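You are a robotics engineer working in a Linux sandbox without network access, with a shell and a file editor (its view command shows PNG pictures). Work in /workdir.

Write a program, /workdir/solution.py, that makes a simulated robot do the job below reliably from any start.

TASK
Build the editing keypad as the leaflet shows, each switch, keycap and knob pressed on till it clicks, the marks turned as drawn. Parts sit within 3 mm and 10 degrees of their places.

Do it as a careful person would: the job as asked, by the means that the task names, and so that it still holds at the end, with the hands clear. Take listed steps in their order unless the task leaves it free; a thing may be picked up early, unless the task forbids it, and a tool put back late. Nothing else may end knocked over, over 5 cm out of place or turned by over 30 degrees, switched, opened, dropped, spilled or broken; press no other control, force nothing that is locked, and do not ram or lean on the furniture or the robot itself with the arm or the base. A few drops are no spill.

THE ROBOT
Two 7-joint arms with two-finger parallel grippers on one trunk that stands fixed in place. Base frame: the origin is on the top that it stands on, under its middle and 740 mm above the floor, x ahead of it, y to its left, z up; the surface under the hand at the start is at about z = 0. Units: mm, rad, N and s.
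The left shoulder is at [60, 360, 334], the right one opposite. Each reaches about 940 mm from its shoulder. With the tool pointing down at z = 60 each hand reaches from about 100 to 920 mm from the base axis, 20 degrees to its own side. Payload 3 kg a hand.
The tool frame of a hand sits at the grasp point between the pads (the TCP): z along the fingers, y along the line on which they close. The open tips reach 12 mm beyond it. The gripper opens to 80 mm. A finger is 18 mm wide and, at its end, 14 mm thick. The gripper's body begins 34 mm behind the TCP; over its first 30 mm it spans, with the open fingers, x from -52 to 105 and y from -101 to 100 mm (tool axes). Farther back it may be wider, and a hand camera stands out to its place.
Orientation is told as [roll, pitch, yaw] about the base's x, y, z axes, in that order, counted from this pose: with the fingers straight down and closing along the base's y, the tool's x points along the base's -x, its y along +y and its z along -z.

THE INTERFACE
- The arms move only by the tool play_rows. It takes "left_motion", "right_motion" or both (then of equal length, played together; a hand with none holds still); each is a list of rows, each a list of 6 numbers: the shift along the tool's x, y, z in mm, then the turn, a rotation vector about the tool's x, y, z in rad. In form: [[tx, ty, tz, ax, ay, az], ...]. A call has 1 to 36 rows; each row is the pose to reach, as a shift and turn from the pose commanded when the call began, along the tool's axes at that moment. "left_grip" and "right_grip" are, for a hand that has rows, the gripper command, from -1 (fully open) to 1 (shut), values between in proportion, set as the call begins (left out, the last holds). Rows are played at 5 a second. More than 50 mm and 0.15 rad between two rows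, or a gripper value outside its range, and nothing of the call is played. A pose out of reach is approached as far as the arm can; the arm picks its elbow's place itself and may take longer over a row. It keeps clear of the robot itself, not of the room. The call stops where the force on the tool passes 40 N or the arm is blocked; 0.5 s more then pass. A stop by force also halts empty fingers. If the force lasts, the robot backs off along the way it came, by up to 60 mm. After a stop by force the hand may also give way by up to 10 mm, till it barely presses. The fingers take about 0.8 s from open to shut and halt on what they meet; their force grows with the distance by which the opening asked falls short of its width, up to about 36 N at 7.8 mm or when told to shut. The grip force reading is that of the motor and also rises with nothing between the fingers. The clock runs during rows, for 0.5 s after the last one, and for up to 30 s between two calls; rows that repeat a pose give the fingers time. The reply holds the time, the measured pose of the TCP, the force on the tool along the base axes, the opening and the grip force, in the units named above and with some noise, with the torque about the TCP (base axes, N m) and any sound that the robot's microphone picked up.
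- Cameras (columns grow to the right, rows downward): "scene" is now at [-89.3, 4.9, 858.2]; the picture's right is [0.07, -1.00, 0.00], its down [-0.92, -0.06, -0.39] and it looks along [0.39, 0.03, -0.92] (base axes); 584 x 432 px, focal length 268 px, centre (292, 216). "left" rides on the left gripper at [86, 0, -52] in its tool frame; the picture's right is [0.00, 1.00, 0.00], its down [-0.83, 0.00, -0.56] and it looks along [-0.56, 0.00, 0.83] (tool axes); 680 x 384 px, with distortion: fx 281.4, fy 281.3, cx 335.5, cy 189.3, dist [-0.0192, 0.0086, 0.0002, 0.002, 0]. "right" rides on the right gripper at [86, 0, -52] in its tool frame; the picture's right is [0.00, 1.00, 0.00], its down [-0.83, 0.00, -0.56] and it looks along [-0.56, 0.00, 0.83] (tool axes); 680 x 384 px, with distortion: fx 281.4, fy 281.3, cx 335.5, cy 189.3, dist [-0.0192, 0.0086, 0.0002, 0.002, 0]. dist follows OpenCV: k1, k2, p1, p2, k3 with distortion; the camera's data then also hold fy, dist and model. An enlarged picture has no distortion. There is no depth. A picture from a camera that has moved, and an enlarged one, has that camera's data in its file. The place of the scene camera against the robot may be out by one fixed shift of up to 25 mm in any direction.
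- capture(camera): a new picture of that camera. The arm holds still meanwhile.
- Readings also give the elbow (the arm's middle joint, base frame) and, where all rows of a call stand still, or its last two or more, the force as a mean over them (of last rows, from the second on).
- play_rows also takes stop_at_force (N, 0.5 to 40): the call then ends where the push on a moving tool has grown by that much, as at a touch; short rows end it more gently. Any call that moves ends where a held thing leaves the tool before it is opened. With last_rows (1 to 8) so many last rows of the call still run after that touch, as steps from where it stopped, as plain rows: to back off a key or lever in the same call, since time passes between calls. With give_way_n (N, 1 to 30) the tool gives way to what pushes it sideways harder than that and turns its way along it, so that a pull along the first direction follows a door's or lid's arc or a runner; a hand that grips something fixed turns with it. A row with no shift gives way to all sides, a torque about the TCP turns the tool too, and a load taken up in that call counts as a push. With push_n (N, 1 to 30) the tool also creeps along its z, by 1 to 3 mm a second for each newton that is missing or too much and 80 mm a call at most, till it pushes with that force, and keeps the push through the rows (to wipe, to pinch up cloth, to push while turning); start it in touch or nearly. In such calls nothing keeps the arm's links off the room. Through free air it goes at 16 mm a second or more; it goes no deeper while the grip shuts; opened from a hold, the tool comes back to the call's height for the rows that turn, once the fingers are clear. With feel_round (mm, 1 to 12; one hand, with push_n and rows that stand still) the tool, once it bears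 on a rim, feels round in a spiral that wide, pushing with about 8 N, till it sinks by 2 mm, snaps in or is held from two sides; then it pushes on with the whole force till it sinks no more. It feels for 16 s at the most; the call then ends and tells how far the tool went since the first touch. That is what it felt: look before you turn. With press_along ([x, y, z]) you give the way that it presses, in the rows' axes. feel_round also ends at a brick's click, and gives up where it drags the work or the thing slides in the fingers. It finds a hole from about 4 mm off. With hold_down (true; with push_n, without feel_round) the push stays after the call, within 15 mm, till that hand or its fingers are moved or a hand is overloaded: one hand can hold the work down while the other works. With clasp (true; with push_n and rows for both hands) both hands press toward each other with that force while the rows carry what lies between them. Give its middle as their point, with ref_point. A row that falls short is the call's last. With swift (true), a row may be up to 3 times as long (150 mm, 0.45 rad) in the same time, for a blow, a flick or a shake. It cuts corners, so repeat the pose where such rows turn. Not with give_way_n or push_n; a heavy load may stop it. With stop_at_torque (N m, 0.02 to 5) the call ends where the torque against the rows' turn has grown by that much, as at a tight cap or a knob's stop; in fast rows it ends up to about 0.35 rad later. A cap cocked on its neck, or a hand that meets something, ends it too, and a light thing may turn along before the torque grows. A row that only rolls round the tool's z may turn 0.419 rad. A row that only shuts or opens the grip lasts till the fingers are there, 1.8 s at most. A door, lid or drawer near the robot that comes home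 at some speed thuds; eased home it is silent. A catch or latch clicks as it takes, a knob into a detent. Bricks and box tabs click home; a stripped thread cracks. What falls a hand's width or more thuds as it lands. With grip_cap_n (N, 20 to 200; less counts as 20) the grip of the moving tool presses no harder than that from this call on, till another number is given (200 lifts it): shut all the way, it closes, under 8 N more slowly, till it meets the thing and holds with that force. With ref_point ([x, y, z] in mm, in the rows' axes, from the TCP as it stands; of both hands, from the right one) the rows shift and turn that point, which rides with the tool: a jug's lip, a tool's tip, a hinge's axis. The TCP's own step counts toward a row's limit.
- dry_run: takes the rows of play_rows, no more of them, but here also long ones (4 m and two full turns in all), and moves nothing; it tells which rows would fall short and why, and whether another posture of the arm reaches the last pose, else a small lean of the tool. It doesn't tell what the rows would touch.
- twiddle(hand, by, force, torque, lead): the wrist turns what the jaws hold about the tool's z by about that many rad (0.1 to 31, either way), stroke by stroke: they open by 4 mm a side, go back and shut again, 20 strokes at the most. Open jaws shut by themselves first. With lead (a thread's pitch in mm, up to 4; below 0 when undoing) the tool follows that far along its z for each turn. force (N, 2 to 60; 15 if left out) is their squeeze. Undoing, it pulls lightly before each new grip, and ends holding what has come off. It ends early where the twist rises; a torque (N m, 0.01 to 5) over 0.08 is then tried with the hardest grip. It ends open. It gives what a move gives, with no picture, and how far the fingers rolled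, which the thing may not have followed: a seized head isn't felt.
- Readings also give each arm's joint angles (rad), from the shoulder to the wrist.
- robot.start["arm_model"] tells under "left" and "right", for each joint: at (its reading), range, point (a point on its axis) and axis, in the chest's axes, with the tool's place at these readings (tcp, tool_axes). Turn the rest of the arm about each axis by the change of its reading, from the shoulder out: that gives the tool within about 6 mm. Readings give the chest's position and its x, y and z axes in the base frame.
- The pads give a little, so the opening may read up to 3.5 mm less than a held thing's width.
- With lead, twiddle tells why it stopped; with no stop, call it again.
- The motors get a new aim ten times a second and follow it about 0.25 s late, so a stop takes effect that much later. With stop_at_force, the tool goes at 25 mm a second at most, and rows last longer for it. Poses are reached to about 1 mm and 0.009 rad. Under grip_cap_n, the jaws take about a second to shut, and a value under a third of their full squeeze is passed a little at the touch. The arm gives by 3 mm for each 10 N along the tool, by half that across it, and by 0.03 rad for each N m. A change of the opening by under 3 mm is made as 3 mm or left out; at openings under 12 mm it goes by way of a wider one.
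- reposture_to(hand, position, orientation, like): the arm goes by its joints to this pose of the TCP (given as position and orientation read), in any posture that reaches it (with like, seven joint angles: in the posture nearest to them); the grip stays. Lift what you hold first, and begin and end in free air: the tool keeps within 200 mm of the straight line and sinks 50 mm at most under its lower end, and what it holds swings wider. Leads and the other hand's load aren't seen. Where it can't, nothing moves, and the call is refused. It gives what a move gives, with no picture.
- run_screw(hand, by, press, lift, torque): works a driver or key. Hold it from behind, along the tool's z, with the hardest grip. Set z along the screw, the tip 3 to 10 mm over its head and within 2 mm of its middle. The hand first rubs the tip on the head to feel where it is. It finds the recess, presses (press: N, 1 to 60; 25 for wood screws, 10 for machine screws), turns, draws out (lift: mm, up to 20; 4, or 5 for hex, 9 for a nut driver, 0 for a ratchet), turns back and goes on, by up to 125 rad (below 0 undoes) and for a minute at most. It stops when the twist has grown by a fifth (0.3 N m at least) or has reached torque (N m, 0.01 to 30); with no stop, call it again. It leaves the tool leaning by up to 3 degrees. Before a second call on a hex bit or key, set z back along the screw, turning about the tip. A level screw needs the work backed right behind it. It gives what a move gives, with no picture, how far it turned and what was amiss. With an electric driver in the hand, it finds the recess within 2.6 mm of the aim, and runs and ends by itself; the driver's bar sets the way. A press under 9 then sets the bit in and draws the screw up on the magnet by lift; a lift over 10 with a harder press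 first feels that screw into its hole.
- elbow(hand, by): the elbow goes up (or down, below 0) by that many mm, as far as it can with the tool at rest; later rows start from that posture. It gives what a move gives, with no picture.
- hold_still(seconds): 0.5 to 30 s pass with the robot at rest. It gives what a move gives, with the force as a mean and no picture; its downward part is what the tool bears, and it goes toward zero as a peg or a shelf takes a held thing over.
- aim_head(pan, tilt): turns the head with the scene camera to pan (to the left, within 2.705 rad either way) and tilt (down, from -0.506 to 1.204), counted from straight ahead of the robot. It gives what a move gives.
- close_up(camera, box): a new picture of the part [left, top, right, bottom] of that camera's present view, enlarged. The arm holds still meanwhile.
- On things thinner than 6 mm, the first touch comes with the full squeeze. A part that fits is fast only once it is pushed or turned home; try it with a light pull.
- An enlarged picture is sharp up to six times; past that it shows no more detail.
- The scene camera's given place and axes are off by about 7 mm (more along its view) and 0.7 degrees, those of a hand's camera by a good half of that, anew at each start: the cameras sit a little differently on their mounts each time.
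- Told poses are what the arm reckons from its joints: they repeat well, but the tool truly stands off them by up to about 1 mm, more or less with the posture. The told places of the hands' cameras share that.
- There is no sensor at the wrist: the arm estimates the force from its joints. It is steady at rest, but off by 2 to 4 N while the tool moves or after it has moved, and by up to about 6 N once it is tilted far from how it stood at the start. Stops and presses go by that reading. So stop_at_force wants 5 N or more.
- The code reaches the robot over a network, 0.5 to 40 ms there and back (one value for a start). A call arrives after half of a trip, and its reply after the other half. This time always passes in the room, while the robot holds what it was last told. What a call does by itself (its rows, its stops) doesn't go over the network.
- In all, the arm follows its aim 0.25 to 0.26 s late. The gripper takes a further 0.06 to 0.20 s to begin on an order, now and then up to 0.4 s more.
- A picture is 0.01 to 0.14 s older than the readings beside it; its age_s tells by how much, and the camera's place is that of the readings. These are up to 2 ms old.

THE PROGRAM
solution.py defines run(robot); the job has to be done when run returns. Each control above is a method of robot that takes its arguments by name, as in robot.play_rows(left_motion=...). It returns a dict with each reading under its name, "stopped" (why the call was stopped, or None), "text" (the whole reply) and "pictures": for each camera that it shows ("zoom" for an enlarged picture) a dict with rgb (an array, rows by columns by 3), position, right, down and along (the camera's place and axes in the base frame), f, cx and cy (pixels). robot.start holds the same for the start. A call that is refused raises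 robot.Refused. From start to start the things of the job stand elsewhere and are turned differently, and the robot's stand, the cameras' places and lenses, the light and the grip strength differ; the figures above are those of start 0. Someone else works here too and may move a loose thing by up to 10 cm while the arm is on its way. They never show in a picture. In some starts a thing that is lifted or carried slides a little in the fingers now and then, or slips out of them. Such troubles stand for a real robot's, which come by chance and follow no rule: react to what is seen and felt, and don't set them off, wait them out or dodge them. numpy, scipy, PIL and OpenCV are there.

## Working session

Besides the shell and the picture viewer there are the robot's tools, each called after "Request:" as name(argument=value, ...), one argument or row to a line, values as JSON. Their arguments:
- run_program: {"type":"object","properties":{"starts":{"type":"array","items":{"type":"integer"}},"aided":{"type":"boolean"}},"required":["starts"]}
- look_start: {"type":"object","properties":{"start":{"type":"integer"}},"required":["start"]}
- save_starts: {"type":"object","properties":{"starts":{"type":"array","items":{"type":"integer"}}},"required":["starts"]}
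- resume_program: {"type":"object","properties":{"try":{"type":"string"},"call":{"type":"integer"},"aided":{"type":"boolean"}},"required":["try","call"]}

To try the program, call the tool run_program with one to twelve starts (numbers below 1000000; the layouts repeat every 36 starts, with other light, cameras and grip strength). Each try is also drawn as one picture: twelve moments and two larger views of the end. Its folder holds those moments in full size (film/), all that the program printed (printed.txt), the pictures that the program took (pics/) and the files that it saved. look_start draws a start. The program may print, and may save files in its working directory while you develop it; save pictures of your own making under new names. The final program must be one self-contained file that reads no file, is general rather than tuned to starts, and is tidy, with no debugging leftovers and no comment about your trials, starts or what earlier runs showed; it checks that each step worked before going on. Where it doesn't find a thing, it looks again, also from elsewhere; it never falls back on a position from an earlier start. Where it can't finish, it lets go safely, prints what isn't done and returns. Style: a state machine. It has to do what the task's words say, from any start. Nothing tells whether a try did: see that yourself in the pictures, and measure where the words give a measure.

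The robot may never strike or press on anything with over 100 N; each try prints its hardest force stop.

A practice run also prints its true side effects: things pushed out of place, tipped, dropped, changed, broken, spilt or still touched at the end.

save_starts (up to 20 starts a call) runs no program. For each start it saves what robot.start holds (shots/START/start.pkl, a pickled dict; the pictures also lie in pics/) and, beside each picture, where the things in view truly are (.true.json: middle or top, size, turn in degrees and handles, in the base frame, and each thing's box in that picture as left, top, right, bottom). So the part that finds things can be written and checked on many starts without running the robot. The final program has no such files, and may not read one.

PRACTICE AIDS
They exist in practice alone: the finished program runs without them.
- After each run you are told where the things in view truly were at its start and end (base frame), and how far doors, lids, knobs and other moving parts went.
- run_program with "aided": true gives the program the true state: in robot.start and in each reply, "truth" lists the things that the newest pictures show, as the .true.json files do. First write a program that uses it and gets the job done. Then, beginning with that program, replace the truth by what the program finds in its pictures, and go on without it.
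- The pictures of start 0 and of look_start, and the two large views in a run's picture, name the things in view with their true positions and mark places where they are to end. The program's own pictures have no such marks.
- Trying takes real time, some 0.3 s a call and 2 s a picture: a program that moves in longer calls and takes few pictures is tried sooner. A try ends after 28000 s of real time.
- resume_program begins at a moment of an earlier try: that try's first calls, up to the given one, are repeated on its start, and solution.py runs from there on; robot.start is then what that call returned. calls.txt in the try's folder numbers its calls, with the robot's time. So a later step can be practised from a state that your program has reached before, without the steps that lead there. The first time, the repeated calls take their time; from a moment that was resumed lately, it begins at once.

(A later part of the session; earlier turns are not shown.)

```bash
cd /workdir && cat src/30_vision.py src/40_finding.py
```

```text
# ---------------------------------------------------------------- pictures

class View:
    """One picture with its camera. `fix` corrects the told place of the camera, along its own axes.
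    `tool` is the pose of the hand that took it; `screens` are (solid, pose) pairs that block the view."""

    def __init__(self, picture, fix=np.zeros(6)):
        self.tool, self.screens = None, []
        self.image = np.asarray(picture["rgb"], np.float32)
        left, _, right = np.linalg.svd(np.array([picture["right"], picture["down"], picture["along"]]).T)
        self.told = Pose(picture["position"], left @ right)
        self.camera = self.told.nudged(fix)
        self.focal = np.array([picture["f"], picture.get("fy", picture["f"])])
        self.centre = np.array([picture["cx"], picture["cy"]]) - 0.5
        self.dist = picture.get("dist")
        self.size = np.array(self.image.shape[1::-1])

    def distort(self, xy):
        if self.dist is None:
            return xy
        k1, k2, p1, p2, k3 = self.dist
        x, y = np.clip(xy[..., 0], -2, 2), np.clip(xy[..., 1], -2, 2)
        r = x * x + y * y
        gain = r * (k1 + r * (k2 + r * k3))
        return xy + np.stack([x * gain + 2 * p1 * x * y + p2 * (r + 2 * x * x),
                              y * gain + p1 * (r + 2 * y * y) + 2 * p2 * x * y], -1)

    def project(self, points):
        local = (np.asarray(points, float) - self.camera.p) @ self.camera.R
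        return self.centre + self.focal * self.distort(local[..., :2] / np.maximum(local[..., 2:], 1e-3))

    def on_level(self, pixels, z):
        wanted = xy = (np.asarray(pixels, float) - self.centre) / self.focal
        for _ in range(4):
            xy = xy + wanted - self.distort(xy)
        rays = np.concatenate([xy, np.ones_like(xy[..., :1])], -1) @ self.camera.R.T
        return self.camera.p + rays * (z - self.camera.p[2]) / np.minimum(rays[..., 2:], -1e-3)

    def inside(self, pixels, margin=0.0):
        return np.all((pixels >= margin) & (pixels <= self.size - 1 - margin), -1)

    def hidden(self, points, screens, grow=0.5):
        """Which of the points lie behind one of these screens."""
        behind = np.zeros(len(points), bool)
        for solid, place in screens:
            back = place.inverse()
            behind |= solid.hides(back(self.camera.p), back(points), grow)
        return behind

    def scale(self, point):
        """Pixels per mm at a point."""
        return self.focal[0] / max(1.0, (point - self.camera.p) @ self.camera.R[:, 2])

    def sample(self, pixels, image=None):
        pixels = pixels.astype(np.float32)
        return cv2.remap(self.image if image is None else image, pixels[..., 0], pixels[..., 1],
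                         cv2.INTER_LINEAR, borderMode=cv2.BORDER_REPLICATE)

    def flatten(self, pose, half, density):
        """The x-y plane of `pose` as seen square on (columns along x, rows along y), and where it is in view."""
        xs, ys = (np.arange(-round(h * density), round(h * density) + 1) / density for h in np.broadcast_to(half, 2))
        x, y = np.meshgrid(xs, ys)
        pixels = self.project(pose(np.stack([x, y, np.zeros_like(x)], -1)))
        blur = 0.4 * self.scale(pose.p) / density
        image = cv2.GaussianBlur(self.image, (0, 0), min(blur, 4.0)) if blur > 0.6 else self.image
        return self.sample(pixels, image), self.inside(pixels)


class Edges:
    """Points along the visible edges of a shape in one view, and where the picture shows those edges."""

    def __init__(self, view, shape, pose):
        self.view = view
        eye = pose.inverse()(view.camera.p)
        outlines = [solid.points[cv2.convexHull(view.project(pose(solid.points)).astype(np.float32),
                                                clockwise=True, returnPoints=False)[:, 0]] for solid in shape.solids]
        points, tangents, contrasts, owners = [], [], [], []
        for index, (outline, contrast) in enumerate([(outline, shape.contrast) for outline in outlines] + shape.marks):
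            sides = np.roll(outline, -1, 0) - outline
            lengths = np.linalg.norm(sides, axis=1)
            counts = np.maximum((lengths > 0.6) * 1, (lengths / shape.spacing - 0.8).astype(int))
            side = np.repeat(np.arange(len(outline)), counts)
            share = (np.arange(len(side)) - (np.cumsum(counts) - counts)[side] + 1) / (counts[side] + 1)
            points.append(outline[side] + sides[side] * share[:, None])
            tangents.append(sides[side] / lengths[side, None])
            contrasts += [contrast] * len(side)
            owners += [index] * len(side)
        points = np.vstack(points)
        seen = (pose(points) - view.camera.p) @ view.camera.R[:, 2] > 20
        for index, solid in enumerate(shape.solids):
            seen &= ~solid.hides(eye, points, 0.1 if solid.points[:, 2].max() > 15 else -0.08) | np.equal(owners, index)
        for solid in shape.covers:
            seen &= ~solid.hides(eye, points)
        seen &= ~view.hidden(pose(points), view.screens)
        self.points, self.tangents, self.contrasts = points[seen], np.vstack(tangents)[seen], np.array(contrasts)[seen]
        self.marked = self.contrasts.any(1) & (np.array(owners)[seen] >= len(outlines))

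    def measure(self, pose, reach):
        """Looks across each edge, `reach` mm to both sides, for the sharpest change of colour."""
        view = self.view
        pixels = view.project(pose(self.points))
        self.scale = view.scale(pose(np.average(self.points, 0, view.inside(pixels) + 1e-6)))
        along = view.project(pose(self.points + 0.1 * self.tangents)) - pixels
        along /= np.linalg.norm(along, axis=1, keepdims=True) + 1e-9
        self.normals = np.stack([along[:, 1], -along[:, 0]], 1)
        span = max(2.0, round(reach * self.scale))
        offsets = np.arange(-span - 2.5, span + 2.6, 0.5)
        across = pixels[:, None] + offsets[None, :, None] * self.normals[:, None]
        spread = max(0.6, 0.12 * self.scale)
        profile = sum(view.sample(across + k * spread * along[:, None]) for k in (-1, 0, 1)) / 3
        slope = ndimage.gaussian_filter1d(profile, 2.0, axis=1, order=1) * 2
        grey = slope.mean(2, keepdims=True)
        strength = np.where(self.contrasts.any(1)[:, None], (slope * self.contrasts[:, None]).sum(2),
                            np.linalg.norm(slope - 0.4 * grey, axis=2))
        favoured = strength * (1 - 0.3 * (offsets / span) ** 2)
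        best, rows = favoured[:, 5:-5].argmax(1) + 5, np.arange(len(pixels))
        before, peak, after = (strength[rows, best + k] for k in (-1, 0, 1))
        fine = 0.5 * (before - after) / np.minimum(before - 2 * peak + after, -1e-6)
        self.in_view = view.inside(pixels, span + 2)
        self.found = pixels + (offsets[best] + 0.5 * np.clip(fine, -1, 1))[:, None] * self.normals
        clearness = np.clip(peak / (0.06 * profile.mean((1, 2)) + 2.0), 0, 1)
        self.weights = clearness * (np.abs(fine) < 1.5) * self.in_view * np.where(self.marked, 1.0, 0.5)

    def misses(self, pose):
        return ((self.view.project(pose(self.points)) - self.found) * self.normals).sum(1) / self.scale

    def agreement(self, pose, marked):
        """The share of the marks' (or outlines') points in view that lie on a clear edge."""
        chosen = (self.marked == marked) & self.in_view
        good = (np.abs(self.misses(pose)) < max(0.4, 0.7 / self.scale)) & (self.weights > (0.3 if marked else 0.12))
        return float(good[chosen].sum() / max(chosen.sum(), 12))


ON_TABLE = np.array([5, 5, 0.001, 1e-5, 1e-5, 1.0])


def fit(views, shape, guess, leeway=ON_TABLE, reaches=(1.2, 0.6, 0.5)):
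    """The pose near `guess` at which the shape's edges lie on those of the pictures.
    `leeway` is how far each of its six coordinates may be expected to be off."""
    pose, step = guess, np.zeros(6)
    deltas = np.diag([0.02, 0.02, 0.02, 0.002, 0.002, 0.002])
    for reach in reaches:
        edges = [Edges(view, shape, pose) for view in views]
        edges = [edge for edge in edges if len(edge.points)]
        if not edges:
            return guess, []
        for edge in edges:
            edge.measure(pose, reach)
        weights = np.concatenate([edge.weights for edge in edges])

        def misses(at):
            placed = guess.nudged(at)
            return np.concatenate([edge.misses(placed) for edge in edges])

        slopes = np.stack([(misses(step + delta) - misses(step)) / delta.sum() for delta in deltas], 1)
        for tolerance in np.maximum(np.array([1.0, 0.5, 0.3, 0.2]) * reach, 0.4):
            miss = misses(step)
            trust = weights / (1 + (miss / tolerance) ** 2) ** 2 / 0.3 ** 2
            normal = slopes.T @ (slopes * trust[:, None]) + np.diag(leeway ** -2.0)
            step = step - np.linalg.solve(normal, slopes.T @ (trust * miss) + step / leeway ** 2)
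        pose = guess.nudged(step)
    return pose, edges


def agreement(edges, pose, marked=True):
    return min((edge.agreement(pose, marked) for edge in edges), default=0.0)




# ---------------------------------------------------------------- finding things

TABLE_AREA = np.array([(-100.0, -560.0), (680.0, 680.0)])


class Part:
    """A loose part as last seen."""

    def __init__(self, kind, pose, score):
        self.kind, self.pose, self.score = kind, pose, score


class MarkBank:
    """The marks of all kinds at all turns, as small pictures to compare with."""

    DENSITY, HALF, LEVEL = 1.5, 10, 11.0

    def __init__(self):
        size = 2 * self.HALF + 1
        self.window = np.hypot(*(np.mgrid[:size, :size] - self.HALF)) <= 6.2 * self.DENSITY
        self.entries = [(kind, yaw) for kind in KINDS if kind.shape.marks
                        for yaw in np.arange(0, kind.period - 0.01, np.radians(10))]
        masks = []
        for kind, yaw in self.entries:
            mask = np.zeros((8 * size, 8 * size), np.uint8)
            for outline, _ in kind.shape.marks:
                corners = 8 * (Pose.flat(0, 0, 0, yaw)(outline)[:, :2] * self.DENSITY + self.HALF) + 3.5
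                cv2.fillPoly(mask, [np.round(16 * corners).astype(np.int32)], 255, shift=4)
            mask = cv2.resize(mask, (size, size), interpolation=cv2.INTER_AREA) / np.float32(255)
            masks.append(cv2.GaussianBlur(mask, (0, 0), 0.6)[self.window])
        self.shares = np.mean(masks, 1)
        self.masks = np.array(masks) - self.shares[:, None]
        self.power = (self.masks ** 2).sum(1)
        blurred = np.array([(1, 0), (0.15, 0.85)])
        self.colours = np.log(np.array([blurred @ kind.colours for kind, _ in self.entries]) + 45)

    def scan(self, image, seen):
        """Rows of (score, column, row, entry), best first, wherever a mark and its colours match."""
        kernel = self.window.astype(np.float32) / self.window.sum()
        mean = cv2.filter2D(image, -1, kernel)
        spread = (cv2.filter2D(image ** 2, -1, kernel) - mean ** 2).sum(2)
        whole = cv2.erode(seen.astype(np.uint8), np.ones(kernel.shape, np.uint8), borderValue=0) > 0
        spots = np.argwhere((spread > (0.2 * mean.mean(2) + 2) ** 2) & whole)
        windows = np.lib.stride_tricks.sliding_window_view(image, kernel.shape, (0, 1))
        hits = [np.zeros((0, 4))]
        for rows, columns in (spots[k:k + 3000].T for k in range(0, len(spots), 3000)):
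            values = windows[rows - self.HALF, columns - self.HALF][..., self.window]
            steps = (values.reshape(-1, values.shape[2]) @ self.masks.T / self.power).reshape(len(rows), 3, -1)
            explained = (steps ** 2).sum(1) * self.power / ((spread[rows, columns, None] + 60) * self.window.sum())
            spot, entry = np.nonzero(explained > 0.45)
            step = steps[spot, :, entry]
            body = mean[rows[spot], columns[spot]] - step * self.shares[entry, None]
            odd = np.log(np.maximum(np.stack([body, body + step], 1), 0) + 45) - self.colours[entry]
            hue = odd - odd.mean(2, keepdims=True)
            mismatch = (((odd[:, 0] - odd[:, 1]).mean(1) / 0.9) ** 2 + (hue[:, 0] ** 2).sum(1) / 0.55 ** 2
                        + ((hue[:, 0] - hue[:, 1]) ** 2).sum(1) / 0.7 ** 2)
            hits.append(np.c_[explained[spot, entry] * np.exp(-mismatch), columns[spot], rows[spot], entry])
        hits = np.vstack(hits)
        hits = hits[hits[:, 0] > 0.45]
        return hits[np.argsort(-hits[:, 0])]


MARKS = MarkBank()


def find_parts(view, centre, half):
    """The parts that stand upright on the table within `half` of `centre`."""
    image, seen = view.flatten(Pose((*centre[:2], MARKS.LEVEL)), np.add(half, 16), MARKS.DENSITY)
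    middle = (np.array(image.shape[1::-1]) - 1) / 2
    parts = []

    def add(kind, pixel, height, yaws, reaches):
        seen_at = np.r_[centre[:2] + (pixel - middle) / MARKS.DENSITY, MARKS.LEVEL]
        x, y, _ = view.on_level(view.project(seen_at), height)
        fits = [fit([view], kind.shape, Pose.flat(x, y, 0, yaw), reaches=reaches) for yaw in yaws]
        parts.append(max((Part(kind, pose, likeness(kind, pose, edges)) for pose, edges in fits),
                         key=lambda part: part.score))

    hits = MARKS.scan(image, seen)
    while len(hits):
        distances = np.linalg.norm(hits[:, 1:3] - hits[0, 1:3], axis=1) / MARKS.DENSITY
        kind, yaws = MARKS.entries[int(hits[0, 3])][0], []
        for entry in hits[(distances < 2) & (hits[:, 0] > 0.88 * hits[0, 0]), 3]:
            rival, yaw = MARKS.entries[int(entry)]
            if rival is kind and all(abs(wrap(yaw - other, kind.period)) > 0.3 for other in yaws):
                yaws.append(yaw)
        add(kind, hits[0, 1:3], kind.face, yaws[:5], (1.2, 0.6, 0.5))
        hits = hits[distances > 12]
    grey = np.log(image.mean(2) + 10)
    darkness = cv2.GaussianBlur(grey, (0, 0), 20 * MARKS.DENSITY) - cv2.GaussianBlur(grey, (0, 0), 6 * MARKS.DENSITY)
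    for row, column in np.argwhere((darkness == cv2.dilate(darkness, np.ones((31, 31)))) & (darkness > 0.15) & seen):
        patch = cv2.getRectSubPix(image, (17, 17), (float(column), float(row)))
        if np.ptp(np.median(patch, (0, 1))) < 30 and np.percentile(patch, 95) < 2 * np.median(patch) + 25:
            add(KNOB, np.array([column, row]), KNOB.top / 2, [0.0], (7, 4, 2, 1))
    return distinct([part for part in parts if part.score > 0.62])


def likeness(kind, pose, edges):
    """From 0 to 1, how well the pictures bear out a fitted part."""
    outline = agreement(edges, pose, False)
    return (outline + agreement(edges, pose)) / 2 if kind.shape.marks else outline


def distinct(parts):
    kept = []
    for part in sorted(parts, key=lambda part: -part.score):
        if all(np.linalg.norm(part.pose.p[:2] - other.pose.p[:2]) > 13 for other in kept):
            kept.append(part)
    return kept


def footprint(view, z=0.0):
    """Middle and half size of the piece of table that a view shows."""
    corners = view.on_level(rectangle(0, view.size[0], 0, view.size[1]), z)[:, :2]
    low, high = np.maximum(corners.min(0), TABLE_AREA[0]), np.minimum(corners.max(0), TABLE_AREA[1])
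    return (low + high) / 2, np.maximum((high - low) / 2, 1)


def find_leaflet(view):
    """The pose of the leaflet: the board whose foot and lower sides best part white paper from its surroundings."""
    slope = np.array([LEAFLET_DEPTH, 0, LEAFLET_HEIGHT]) / np.hypot(LEAFLET_DEPTH, LEAFLET_HEIGHT)
    foot = [np.array([0, y, 0]) for y in np.linspace(-200, 200, 15)]
    sides = [up * slope + (0, side * LEAFLET_HALF, 0) for side in (-1, 1) for up in np.linspace(10, 130, 7)]
    inward = 6 * np.array([slope] * len(foot) + [(0, -np.sign(point[1]), 0) for point in sides])
    white = np.log(cv2.GaussianBlur(view.image.min(2), (0, 0), 0.7) + 10)
    places = np.mgrid[280:720:6, -300:500:8, 0:1].reshape(3, -1).T
    best = (0.1, None)
    for yaw in np.radians(np.arange(-12, 13, 2.0)):
        inner, outer = (view.sample(view.project(places[:, None] + Pose.flat(0, 0, 0, yaw)(foot + sides + k * inward)),
                                    white) for k in (1, -1))
        scores = np.clip(inner - outer, -0.1, 0.3).mean(1)
        if scores.max() > best[0]:
            best = (scores.max(), Pose.flat(*places[scores.argmax()], yaw))
    if best[1] is None:
        return None
    return fit([view], LEAFLET, best[1], np.array([10, 10, 1e-3, 1e-5, 1e-5, 0.05]), (8, 5))[0]


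def guess_case(view, centre, half, count=3):
    """Likely poses of the case: where the picture is busy at its rim and slots, and plain between them."""
    density, margin = 0.6, 125
    image, seen = view.flatten(Pose((*centre[:2], PLATE_Z + 2)), np.add(half, margin), density)
    logs = cv2.GaussianBlur(np.log(image + 25), (0, 0), 1.0)
    slope = np.sqrt(sum(cv2.Sobel(logs, -1, *way, scale=0.125) ** 2 for way in ((1, 0), (0, 1))).sum(2))
    busy = np.where(seen, np.clip(slope / 0.06, 0.2, 1), 0.4).astype(np.float32)
    size = round(margin * density)
    grid = np.stack([*np.meshgrid(*[np.arange(-size, size + 1) / density] * 2), np.zeros((2 * size + 1,) * 2)], -1)
    rim = (np.abs(grid[..., :2]) - CASE_HALF).max(2)
    slot = np.minimum(np.abs(grid[..., None, :2] - SOCKETS).max(3).min(2) - 9.5,
                      np.linalg.norm(grid[..., None, :2] - SHAFTS, axis=3).min(2) - 7)
    pattern = np.zeros(rim.shape, np.float32)
    for area, weight in ((np.abs(rim) < 2.5, 1), (slot < 0, 1.5), ((rim < -5) & (slot > 2), -2.5)):
        pattern[area] = weight / area.sum()
    guesses = []
    for degrees in range(0, 360, 3):
        turned = cv2.warpAffine(pattern, cv2.getRotationMatrix2D((size, size), -degrees, 1), pattern.shape)
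        scores = cv2.matchTemplate(busy, turned, cv2.TM_CCORR)
        _, score, _, at = cv2.minMaxLoc(scores)
        x, y = centre[:2] + (at - (np.array(scores.shape[::-1]) - 1) / 2) / density
        guesses.append((score, Pose.flat(x, y, 0, np.radians(degrees))))
    kept = []
    for _, pose in sorted(guesses, key=lambda guess: -guess[0]):
        if all(np.linalg.norm(pose.p - other.p) > 20 or abs(wrap(pose.yaw - other.yaw)) > 0.3 for other in kept):
            kept.append(pose)
    return kept[:count]


def fit_case(view, shape, guesses, height=1.0, tilt=0.002):
    """The best fit of the case from these guesses, or None if the picture bears none of them out.
    `height` and `tilt` are how far off the view's idea of the table may be."""
    best = (0.0, None)
    for guess in guesses:
        pose, _ = fit([view], shape, guess, np.array([8, 8, height, 1e-5, 1e-5, 0.05]), (5, 2.5, 1.2))
        pose, edges = fit([view], shape, pose, np.array([2, 2, height, tilt, tilt, 0.02]), (0.8, 0.5))
        score = min(agreement(edges, pose), 1.3 * agreement(edges, pose, False) + 0.1)
        best = max(best, (score, pose), key=lambda entry: entry[0])
        if score > 0.8:
            break
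    return best[1] if best[0] > 0.55 else None


def calibrate(views, shape, case, leeway):
    """Refines together the views' common camera fix and the case's pose. `leeway` is how far the six
    coordinates of the one, then the other, may be off. The views' cameras are corrected in place."""
    fix = views[0].told.step_to(views[0].camera)
    state = np.r_[fix, np.zeros(6)]
    for reach in (4, 2, 1, 0.6):
        placed = case.nudged(state[6:])
        edges = [Edges(view, shape, placed) for view in views]
        for edge in edges:
            edge.measure(placed, reach)

        def misses(trial):
            for view in views:
                view.camera = view.told.nudged(trial[:6])
            return np.concatenate([np.sqrt(edge.weights) * edge.misses(case.nudged(trial[6:])) for edge in edges]
                                  + [trial / leeway * 3])

        count = sum(len(edge.points) for edge in edges)

        def robust(trial):
            miss = misses(trial)
            miss[:count] /= (1 + (2 * miss[:count] / reach) ** 2) ** 0.4
            return miss

        state = least_squares(robust, state, x_scale=leeway, max_nfev=12).x
        misses(state)
    return state[:6], case.nudged(state[6:])
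```

```bash
cd /workdir && cat src/50_arms.py src/60_bench.py src/70_plans.py
```

```text
# ---------------------------------------------------------------- arms

TIPS = 12.5   # how far the finger tips reach beyond the tool's origin
CARRY = 68.0  # the height of the tool at which a held part clears everything on the case

# The gripper as blocks (lowest and highest corner, tool axes): body, the box on its back, camera, wrist.
HAND_BLOCKS = np.array([[(-22, -102, -110), (22, 102, -34)], [(-52, -18, -77), (-28, 18, -40)],
                        [(70, -16, -80), (111, 16, -43)], [(-60, -60, -250), (60, 60, -110)]], float)
FINGER_BLOCKS = np.array([[(-9, 0, -9), (9, 14.5, TIPS)], [(-10.5, 4, -34), (10.5, 25.5, -6)]], float)
HAND_POINTS = np.vstack([grid(*block, spacing) for block, spacing in zip(HAND_BLOCKS, (15, 12, 14, 60))]
                        + [at_height(disc(90), -112)])
FINGER_POINTS = np.vstack([grid(*block, spacing) for block, spacing in zip(FINGER_BLOCKS, (5, 11))])
PALM, *FINGER = [prism(rectangle(low[0], high[0], low[1], high[1]), low[2], high[2])
                 for low, high in (HAND_BLOCKS[0], *FINGER_BLOCKS)]


def hand_points(opening):
    finger = FINGER_POINTS + (0, opening / 2, 0)
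    return np.vstack([HAND_POINTS, finger, finger * (1, -1, 1)])


def stance(position, yaw, pitch=0.0):
    """A pose of the tool as (x, y, z, yaw, pitch)."""
    return np.r_[position, yaw, pitch]


def pose_of(at):
    return tool_pose(at[:3], at[3], at[4])


def at_level(at, z):
    return np.r_[at[:2], z, at[3:]]


def raised(at, by):
    return at_level(at, at[2] + by)


def zoom_box(view, points, margin):
    """The part of a camera's view that holds these points with `margin` mm round them."""
    pixels = view.project(points)
    pad = margin * view.scale(np.mean(points, 0))
    low, high = pixels.min(0) - pad, pixels.max(0) + pad
    half = view.size / 2 * np.clip(((high - low) / view.size).max(), 1 / 6, 1)
    middle = np.clip((low + high) / 2, half, view.size - half)
    return [int(round(value)) for value in np.r_[middle - half, middle + half]]


class Arm:
    """One arm with its gripper and camera."""

    def __init__(self, robot, side):
        self.robot, self.side, self.sign = robot, side, 1 if side == "left" else -1
        self.shoulder = np.array(robot.start["arm_model"][side]["point"][0][:2])
        self.read(robot.start)
        self.aim = self.pose
        self.lens = View(robot.start["pictures"][side])
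        self.mount = self.pose.inverse() @ self.lens.told
        self.fix, self.calibrated = np.zeros(6), False
        self.ready = stance((330, 0, 200), 0)
        self.park = stance((330, 560 * self.sign, 240), 0.6 * self.sign)

    def read(self, reply):
        axes = Rotation.from_euler("xyz", reply[self.side + "_orientation"]).as_matrix() @ TOOL_DOWN
        self.pose = Pose(reply[self.side + "_position"], axes)
        self.width, self.joints = reply[self.side + "_width"], reply[self.side + "_joint angles"]
        self.force = np.array(reply[self.side + "_contact_force"])
        self.stopped, self.clicked = reply["stopped"], "snap" in str(reply.get("heard"))
        self.time = reply["time"]  #DBG
        if self.stopped or reply.get("heard"): log("   .", self.side, self.time, self.stopped, reply.get("heard"), self.pose.p, self.force, self.width)  #DBG

    @property
    def at(self):
        return stance(self.aim.p, self.aim.yaw, np.arcsin(self.aim.R[2, 0]))

    def bearing(self, at):
        return np.arctan2(*(at[:2] - self.shoulder)[::-1])

    def twist(self, at):
        """How far a stance turns the wrist from the middle of its range."""
        return wrap(at[3] - self.bearing(at) + self.sign * QUARTER / 2)

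    def wound(self, at):
        """The same stance with its yaw counted within the range of the wrist."""
        return np.r_[at[:3], self.bearing(at) - self.sign * QUARTER / 2 + self.twist(at), at[4]]

    def trace(self, path, step, swing, start=None):
        """Stances along the path from where the arm is, no more than `step` mm and `swing` rad apart."""
        here, trace = self.wound(self.at if start is None else start), []
        for there in map(self.wound, path):
            if np.linalg.norm(there[:2] - here[:2]) < 30 and abs(wrap(there[3] - here[3])) < 0.3:
                there[3] = here[3] + wrap(there[3] - here[3])
            count = max(1, int(np.ceil(max(np.linalg.norm((there - here)[:3]) / step,
                                           np.linalg.norm((there - here)[3:]) / swing))))
            trace += list(np.linspace(here, there, count + 1)[1:])
            here = there
        return trace

    def rows(self, trace):
        return {self.side + "_motion": [self.aim.step_to(pose_of(at)).tolist() for at in trace]}

    def trouble(self, path):
        """What keeps the arm from following the path, or None."""
        try:
            return self.robot.dry_run(**self.rows(self.trace(path, 150, 0.7))).get(self.side + " hand would fall short")
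        except self.robot.Refused as refusal:
            return str(refusal)

    def move(self, *path, rest=0, opening=None, step=45.0, **options):
        """Follows the path and stays at its end for `rest` rows; tells whether the tool got there."""
        trace = self.trace(path, step, 0.135)
        trace += trace[-1:] * rest
        if opening is not None:
            options[self.side + "_grip"] = 1 - opening / 40
        for first in range(0, len(trace), 36):
            piece = trace[first:first + 36]
            reply = self.robot.play_rows(**self.rows(piece), **options)
            self.read(reply)
            self.aim = pose_of(piece[-1])
            miss = self.aim.step_to(self.pose)
            astray = np.linalg.norm(miss[:3]) > 10 or np.linalg.norm(miss[3:]) > 0.08
            if not self.stopped and (np.linalg.norm(miss[:3]) > 3 or np.linalg.norm(miss[3:]) > 0.03): log("   ASTRAY", miss, {k: v for k, v in reply.items() if "short" in k or "command" in str(v)[:200]})  #DBG
            if self.stopped or "commanded pose" in reply["text"]:
                self.aim = self.pose
            if self.stopped or astray:
                return False
        return True

    def creep(self, goal, heights, point=(0, 0, TIPS)):
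        """Comes down on a stance by way of these heights over it, trimming its aim at each so that
        `point` (tool axes) gets to where it should."""
        trim = np.zeros(5)
        for height in heights:
            wanted = raised(goal, height)
            if not self.move(wanted + trim, step=4, stop_at_force=8):
                return False
            trim[:4] -= 0.5 * np.r_[self.pose(point) - pose_of(wanted)(point), wrap(self.pose.yaw - wanted[3])]
        log("    creep", self.pose(point) - pose_of(wanted)(point), np.degrees(pose_of(wanted).step_to(self.pose)[3:]))  #DBG
        return True

    def touch_down(self, z, force=6):
        """Sinks slowly toward this height; tells whether the tool met something on the way."""
        self.move(at_level(self.at, z), step=1.5, stop_at_force=force)
        return bool(self.stopped)

    def reposture(self, at):
        """Goes to a stance in free air with the elbow up; tells whether that was possible."""
        at = self.wound(at)
        reach, rise = np.linalg.norm(at[:2] - self.shoulder) - 88, at[2] - 127
        span = min(np.hypot(reach, rise), 715)
        lift = np.arctan2(reach, rise) - np.arccos(np.clip((span ** 2 - 47600) / (653 * span), -1, 1)) - 0.255
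        bend = np.pi + 0.467 - np.arccos(np.clip((260900 - span ** 2) / 256600, -1, 1))
        like = [-self.sign * self.bearing(at), lift, 0, min(bend, 3), 0, np.pi - lift - bend,
                self.sign * (at[3] - self.bearing(at))]
        try:
            self.read(self.robot.reposture_to(hand=self.side, position=at[:3].tolist(), like=list(map(float, like)),
                                              orientation=[0.0, float(at[4]), float(wrap(at[3]))]))
        except self.robot.Refused as r:
            log("   reposture refused", r)  #DBG
            return False
        self.aim = self.pose
        return not self.stopped

    def look(self, points=None, margin=0.0):
        """A picture from the hand's camera, enlarged round `points` if they are given."""
        if points is None:
            picture = self.robot.capture(camera=self.side)["pictures"][self.side]
        else:
            self.lens.camera = (self.pose @ self.mount).nudged(self.fix)
            box = zoom_box(self.lens, np.array(points), margin)
            picture = self.robot.close_up(camera=self.side, box=box)["pictures"]["zoom"]
        view = View(picture, self.fix)
        view.tool = view.told @ self.mount.inverse()
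        fingers = [view.tool @ Pose.flat(0, 0, 0, yaw) @ Pose((0, self.width / 2, 0)) for yaw in (0, np.pi)]
        view.screens = [(PALM, view.tool)] + [(solid, finger) for solid in FINGER for finger in fingers]
        return view


# ---------------------------------------------------------------- the bench

class Bench:
    """What is known of the things on the table, and how much room they leave."""

    def __init__(self, shoulders):
        self.slots, self.parts, self.case, self.leaflet = make_slots(), [], None, None
        self.posts = [(shoulder, 100.0) for shoulder in shoulders] + [(np.zeros(2), 50.0)]
        self.leaflet_margin = 45.0

    def fixtures(self):
        return [(body, pose) for body, pose in ((CASE_BODY, self.case), (LEAFLET_BODY, self.leaflet)) if pose]

    def note(self, view, centre, half):
        """Takes in the parts that a view shows within `half` of `centre`, and returns them."""
        found = [part for part in find_parts(view, centre, half) if self.in_the_open(view, part.pose.p)]
        self.parts = found + [part for part in self.parts
                              if all(np.linalg.norm(part.pose.p - new.pose.p) > 16 for new in found)]
        return found

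    def in_the_open(self, view, point):
        """Whether a point lies on the table, where the view shows that and not the robot, case or leaflet."""
        above = (point + 10 * UP)[None]
        return (np.all((point[:2] > TABLE_AREA[0]) & (point[:2] < TABLE_AREA[1]))
                and all(np.linalg.norm(point[:2] - post) > 0.9 * radius for post, radius in self.posts)
                and not view.hidden(above, self.fixtures() + view.screens, 3.0)[0])

    def room(self, at, opening, spare=()):
        """By how much the hand in a stance clears the table and all on it but the things in `spare`."""
        points = pose_of(at)(hand_points(opening))
        gaps = [points[:, 2].min()]
        gaps += [np.linalg.norm(points[:, :2] - post, axis=1).min() - radius for post, radius in self.posts]
        bodies = [(part.kind.body, part.pose, 0.5) for part in self.parts if part not in spare
                  and gaps[0] < part.kind.top + 3 and np.linalg.norm(part.pose.p[:2] - at[:2]) < 140]
        bodies += [(body, pose, self.leaflet_margin if body is LEAFLET_BODY else 2.0)
                   for body, pose in self.fixtures() if pose not in spare]
        return min(gaps + [body.gap(pose.inverse()(points)) - margin for body, pose, margin in bodies])

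    def free_spots(self, near, spare=()):
        """Places on the table with plenty of room round them, in easy reach of both arms, best first."""
        spots = grid((180, -260), (420, 300), 10)
        gaps = [(np.linalg.norm(spots - post, axis=1) - 2 * radius - 120) / 4 for post, radius in self.posts]
        gaps += [np.linalg.norm(spots - part.pose.p[:2], axis=1) - 48 for part in self.parts if part not in spare]
        for body, pose in self.fixtures():
            local = pose.inverse()(at_height(spots, 1.0))
            gaps.append((local @ body.planes[:, :3].T + body.planes[:, 3]).max(1) - (60 if body is CASE_BODY else 85))
        merit = np.minimum(np.min(gaps, 0), 8) - 0.02 * np.linalg.norm(spots - near[:2], axis=1)
        chosen = []
        for spot in spots[np.argsort(-merit)]:
            if all(np.linalg.norm(spot - other) > 60 for other in chosen):
                chosen.append(spot)
            if len(chosen) == 3:
                return chosen

    def next_slots(self, given_up):
        """The empty slots of the first step of the leaflet that still has any to be filled."""
        empty = [slot for slot in self.slots if not slot.filled and slot not in given_up]
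        return [slot for slot in empty if slot.kind.group == empty[0].kind.group]

    def missing(self):
        """The kinds of which fewer loose parts are known than are needed."""
        return [kind for kind in KINDS if sum(part.kind is kind for part in self.parts)
                < sum(slot.kind is kind and not slot.filled for slot in self.slots)]


# ---------------------------------------------------------------- plans

PLAY = 7.5  # how much wider than a part the fingers open for it


class Grip:
    """A way to take a part: the tool's yaw against the part's, its pitch, and how far the part lies
    beyond the finger tips. `skew` is the part of that yaw by which the pads miss the part's faces."""

    def __init__(self, kind, yaw, pitch=0.0, skew=0.0, overhang=0.0):
        self.yaw, self.pitch, self.overhang = yaw + skew, pitch, overhang
        self.opening = kind.width * (np.cos(skew) + abs(np.sin(skew))) + PLAY
        self.tips = 1.0 if pitch else kind.tips
        self.height = TIPS * np.cos(pitch) + 9 * abs(np.sin(pitch)) + self.tips
        self.awkwardness = abs(pitch) + 1.5 * abs(skew) + 0.03 * overhang

    def on(self, pose):
        yaw = pose.yaw + self.yaw
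        back = np.sign(self.pitch) * self.overhang
        return stance(pose.p + (back * np.cos(yaw), back * np.sin(yaw), self.height), yaw, self.pitch)


def grips(kind):
    """All the ways to take a part of this kind, the upright and square ones first."""
    yaws = np.arange(4) * QUARTER if kind.period else np.arange(24) * np.pi / 12
    leans = [(0, 0), (-0.3, 0), (0.35, 0), (-0.5, 0), (0.6, 0), (-0.5, 6), (0.75, 3), (0.85, 6)]
    skews = (0, 0.2, -0.2, 0.4, -0.4, 0.6, -0.6) if kind.period else (0,)
    return sorted((Grip(kind, yaw, pitch, skew, overhang) for yaw in yaws for pitch, overhang in leans for skew in skews),
                  key=lambda grip: grip.awkwardness)


class Job:
    """One carry: the arm takes the part with this grip to `goal`, which is over a slot or on a free spot."""

    def __init__(self, part, grip, way, goal, slot=None):
        self.part, self.grip, self.way, self.goal, self.slot = part, grip, way, goal, slot
        self.held = None  # the part's pose in the tool's axes
        self.presses = 0


class Planner:
    """Finds ways and jobs for one arm that keep clear of the bench and that the arm can reach."""

    def __init__(self, arm, bench):
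        self.arm, self.bench = arm, bench
        self.setbacks = []  # the stances in which something went wrong

    def mistrust(self, at):
        return sum(np.linalg.norm((at - bad)[:2]) < 12 and abs(wrap(at[3] - bad[3])) + abs(at[4] - bad[4]) < 0.25
                   for bad in self.setbacks)

    def fits(self, at, opening, spare=()):
        return (abs(self.arm.twist(at)) < 2.8 and (at[4] != 0) * -200 + 235 < np.linalg.norm(at[:2] - self.arm.shoulder) < 850
                and self.mistrust(at) < 2 and self.bench.room(at, opening, spare) > 0)

    def viewpoint(self, point):
        """The way to a stance from which the hand's camera looks down on a point, or None."""
        arm = self.arm
        outward = Pose.flat(*point[:2], 0, arm.bearing(point))
        for aside, yaw, pitch in itertools.product((0, 60, -60, 120), (0, -QUARTER, QUARTER, np.pi), (0.5, 0)):
            pose = tool_pose(outward((aside, 0, 0)), outward.yaw + arm.sign * yaw, pitch)
            at = stance(pose.p + 110 * UP, pose.yaw, pitch)
            way = self.fits(at, 80) and self.way(at)
            if way:
                return way
        return None

    def way(self, goal, before=(), level=CARRY):
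        """Waypoints to above `goal`, from where the arm is or from the end of the path `before`; or None."""
        arm, over = self.arm, at_level(goal, max(level, goal[2]))
        start = before[-1] if before else arm.at
        hub = np.r_[arm.ready[:2], max(start[2], over[2])]
        for path in ([over], [np.r_[hub, start[3:]], np.r_[hub, goal[3:]], over]):
            least = min(0, self.bench.room(start, 40) - 1)
            if all(self.bench.room(at, 40) > least for at in arm.trace(path, 30, 0.2, start)):
                trouble = arm.trouble([*before, *path, goal])
                if not trouble:
                    return path
                log("      x", arm.side, goal, len(path), str(trouble)[:150])  #DBG
        return None

    def over_slot(self, slot):
        """The stances in which the fingers can bring a part into a slot: they close across the rows."""
        case, height = self.bench.case, TIPS + slot.kind.tips
        stances = [stance(case(slot.home.p) + height * UP, case.yaw + yaw) for yaw in (0, np.pi)]
        return [at for at in stances if self.fits(at, slot.kind.width + PLAY, [case])]

    def fitting(self, slots):
        """A job that takes a part straight to one of these slots, or None."""
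        arm, choices = self.arm, []
        takes = {part: [(grip, grip.on(part.pose)) for grip in grips(part.kind) if not grip.awkwardness
                        and self.fits(grip.on(part.pose), grip.opening, [part])]
                 for part in self.bench.parts if any(slot.kind is part.kind for slot in slots)}
        for rank, slot in enumerate(slots):
            for goal in self.over_slot(slot):
                for part in (part for part in takes if part.kind is slot.kind):
                    for grip, at in takes[part]:
                        period = part.kind.period
                        if not period or abs(wrap(goal[3] - grip.yaw - self.bench.case.yaw, period)) < 0.1:
                            turns = [arm.wound(stop)[3] for stop in (arm.at, at, goal)]
                            cost = (rank + np.abs(np.diff(turns)).sum() + 0.3 * abs(arm.twist(goal))
                                    + np.linalg.norm(at[:2] - goal[:2]) / 200 + 5 * (self.mistrust(at) + self.mistrust(goal)))
                            choices.append((cost, part, grip, goal, slot))
        return self.first_possible(choice[1:] for choice in sorted(choices, key=lambda choice: choice[0]))

    def shifting(self, parts):
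        """A job that brings one of these parts to a free spot, turned as it will sit on the case; or None."""
        def choices():
            for part in parts:
                spots = self.bench.free_spots(part.pose.p, [part])
                period = part.kind.period or QUARTER
                yaws = self.bench.case.yaw + np.arange(4) * QUARTER
                for grip in grips(part.kind):
                    if self.fits(grip.on(part.pose), grip.opening, [part]):
                        goals = [(abs(wrap(yaw - self.bench.case.yaw, min(period, np.pi))), grip.on(Pose.flat(*spot, 0, yaw)))
                                 for spot in spots for yaw in yaws]
                        goals.sort(key=lambda goal: 5 * goal[0] + abs(self.arm.twist(goal[1])))
                        for goal in [goal for _, goal in goals if self.fits(goal, grip.opening + 4, [part])][:3]:
                            yield part, grip, goal, None

        return self.first_possible(choices())

    def first_possible(self, choices):
        ways, refusals = {}, {}
        for part, grip, goal, slot in choices:
            at = grip.on(part.pose)
            if refusals.get(goal.tobytes(), 0) < 2:
                if at.tobytes() not in ways:
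                    ways[at.tobytes()] = self.way(at)
                way = ways[at.tobytes()]
                if way and self.way(goal, way + [at, way[-1]]):
                    return Job(part, grip, way, goal, slot)
                refusals[goal.tobytes()] = refusals.get(goal.tobytes(), 0) + bool(way)
        return None
```

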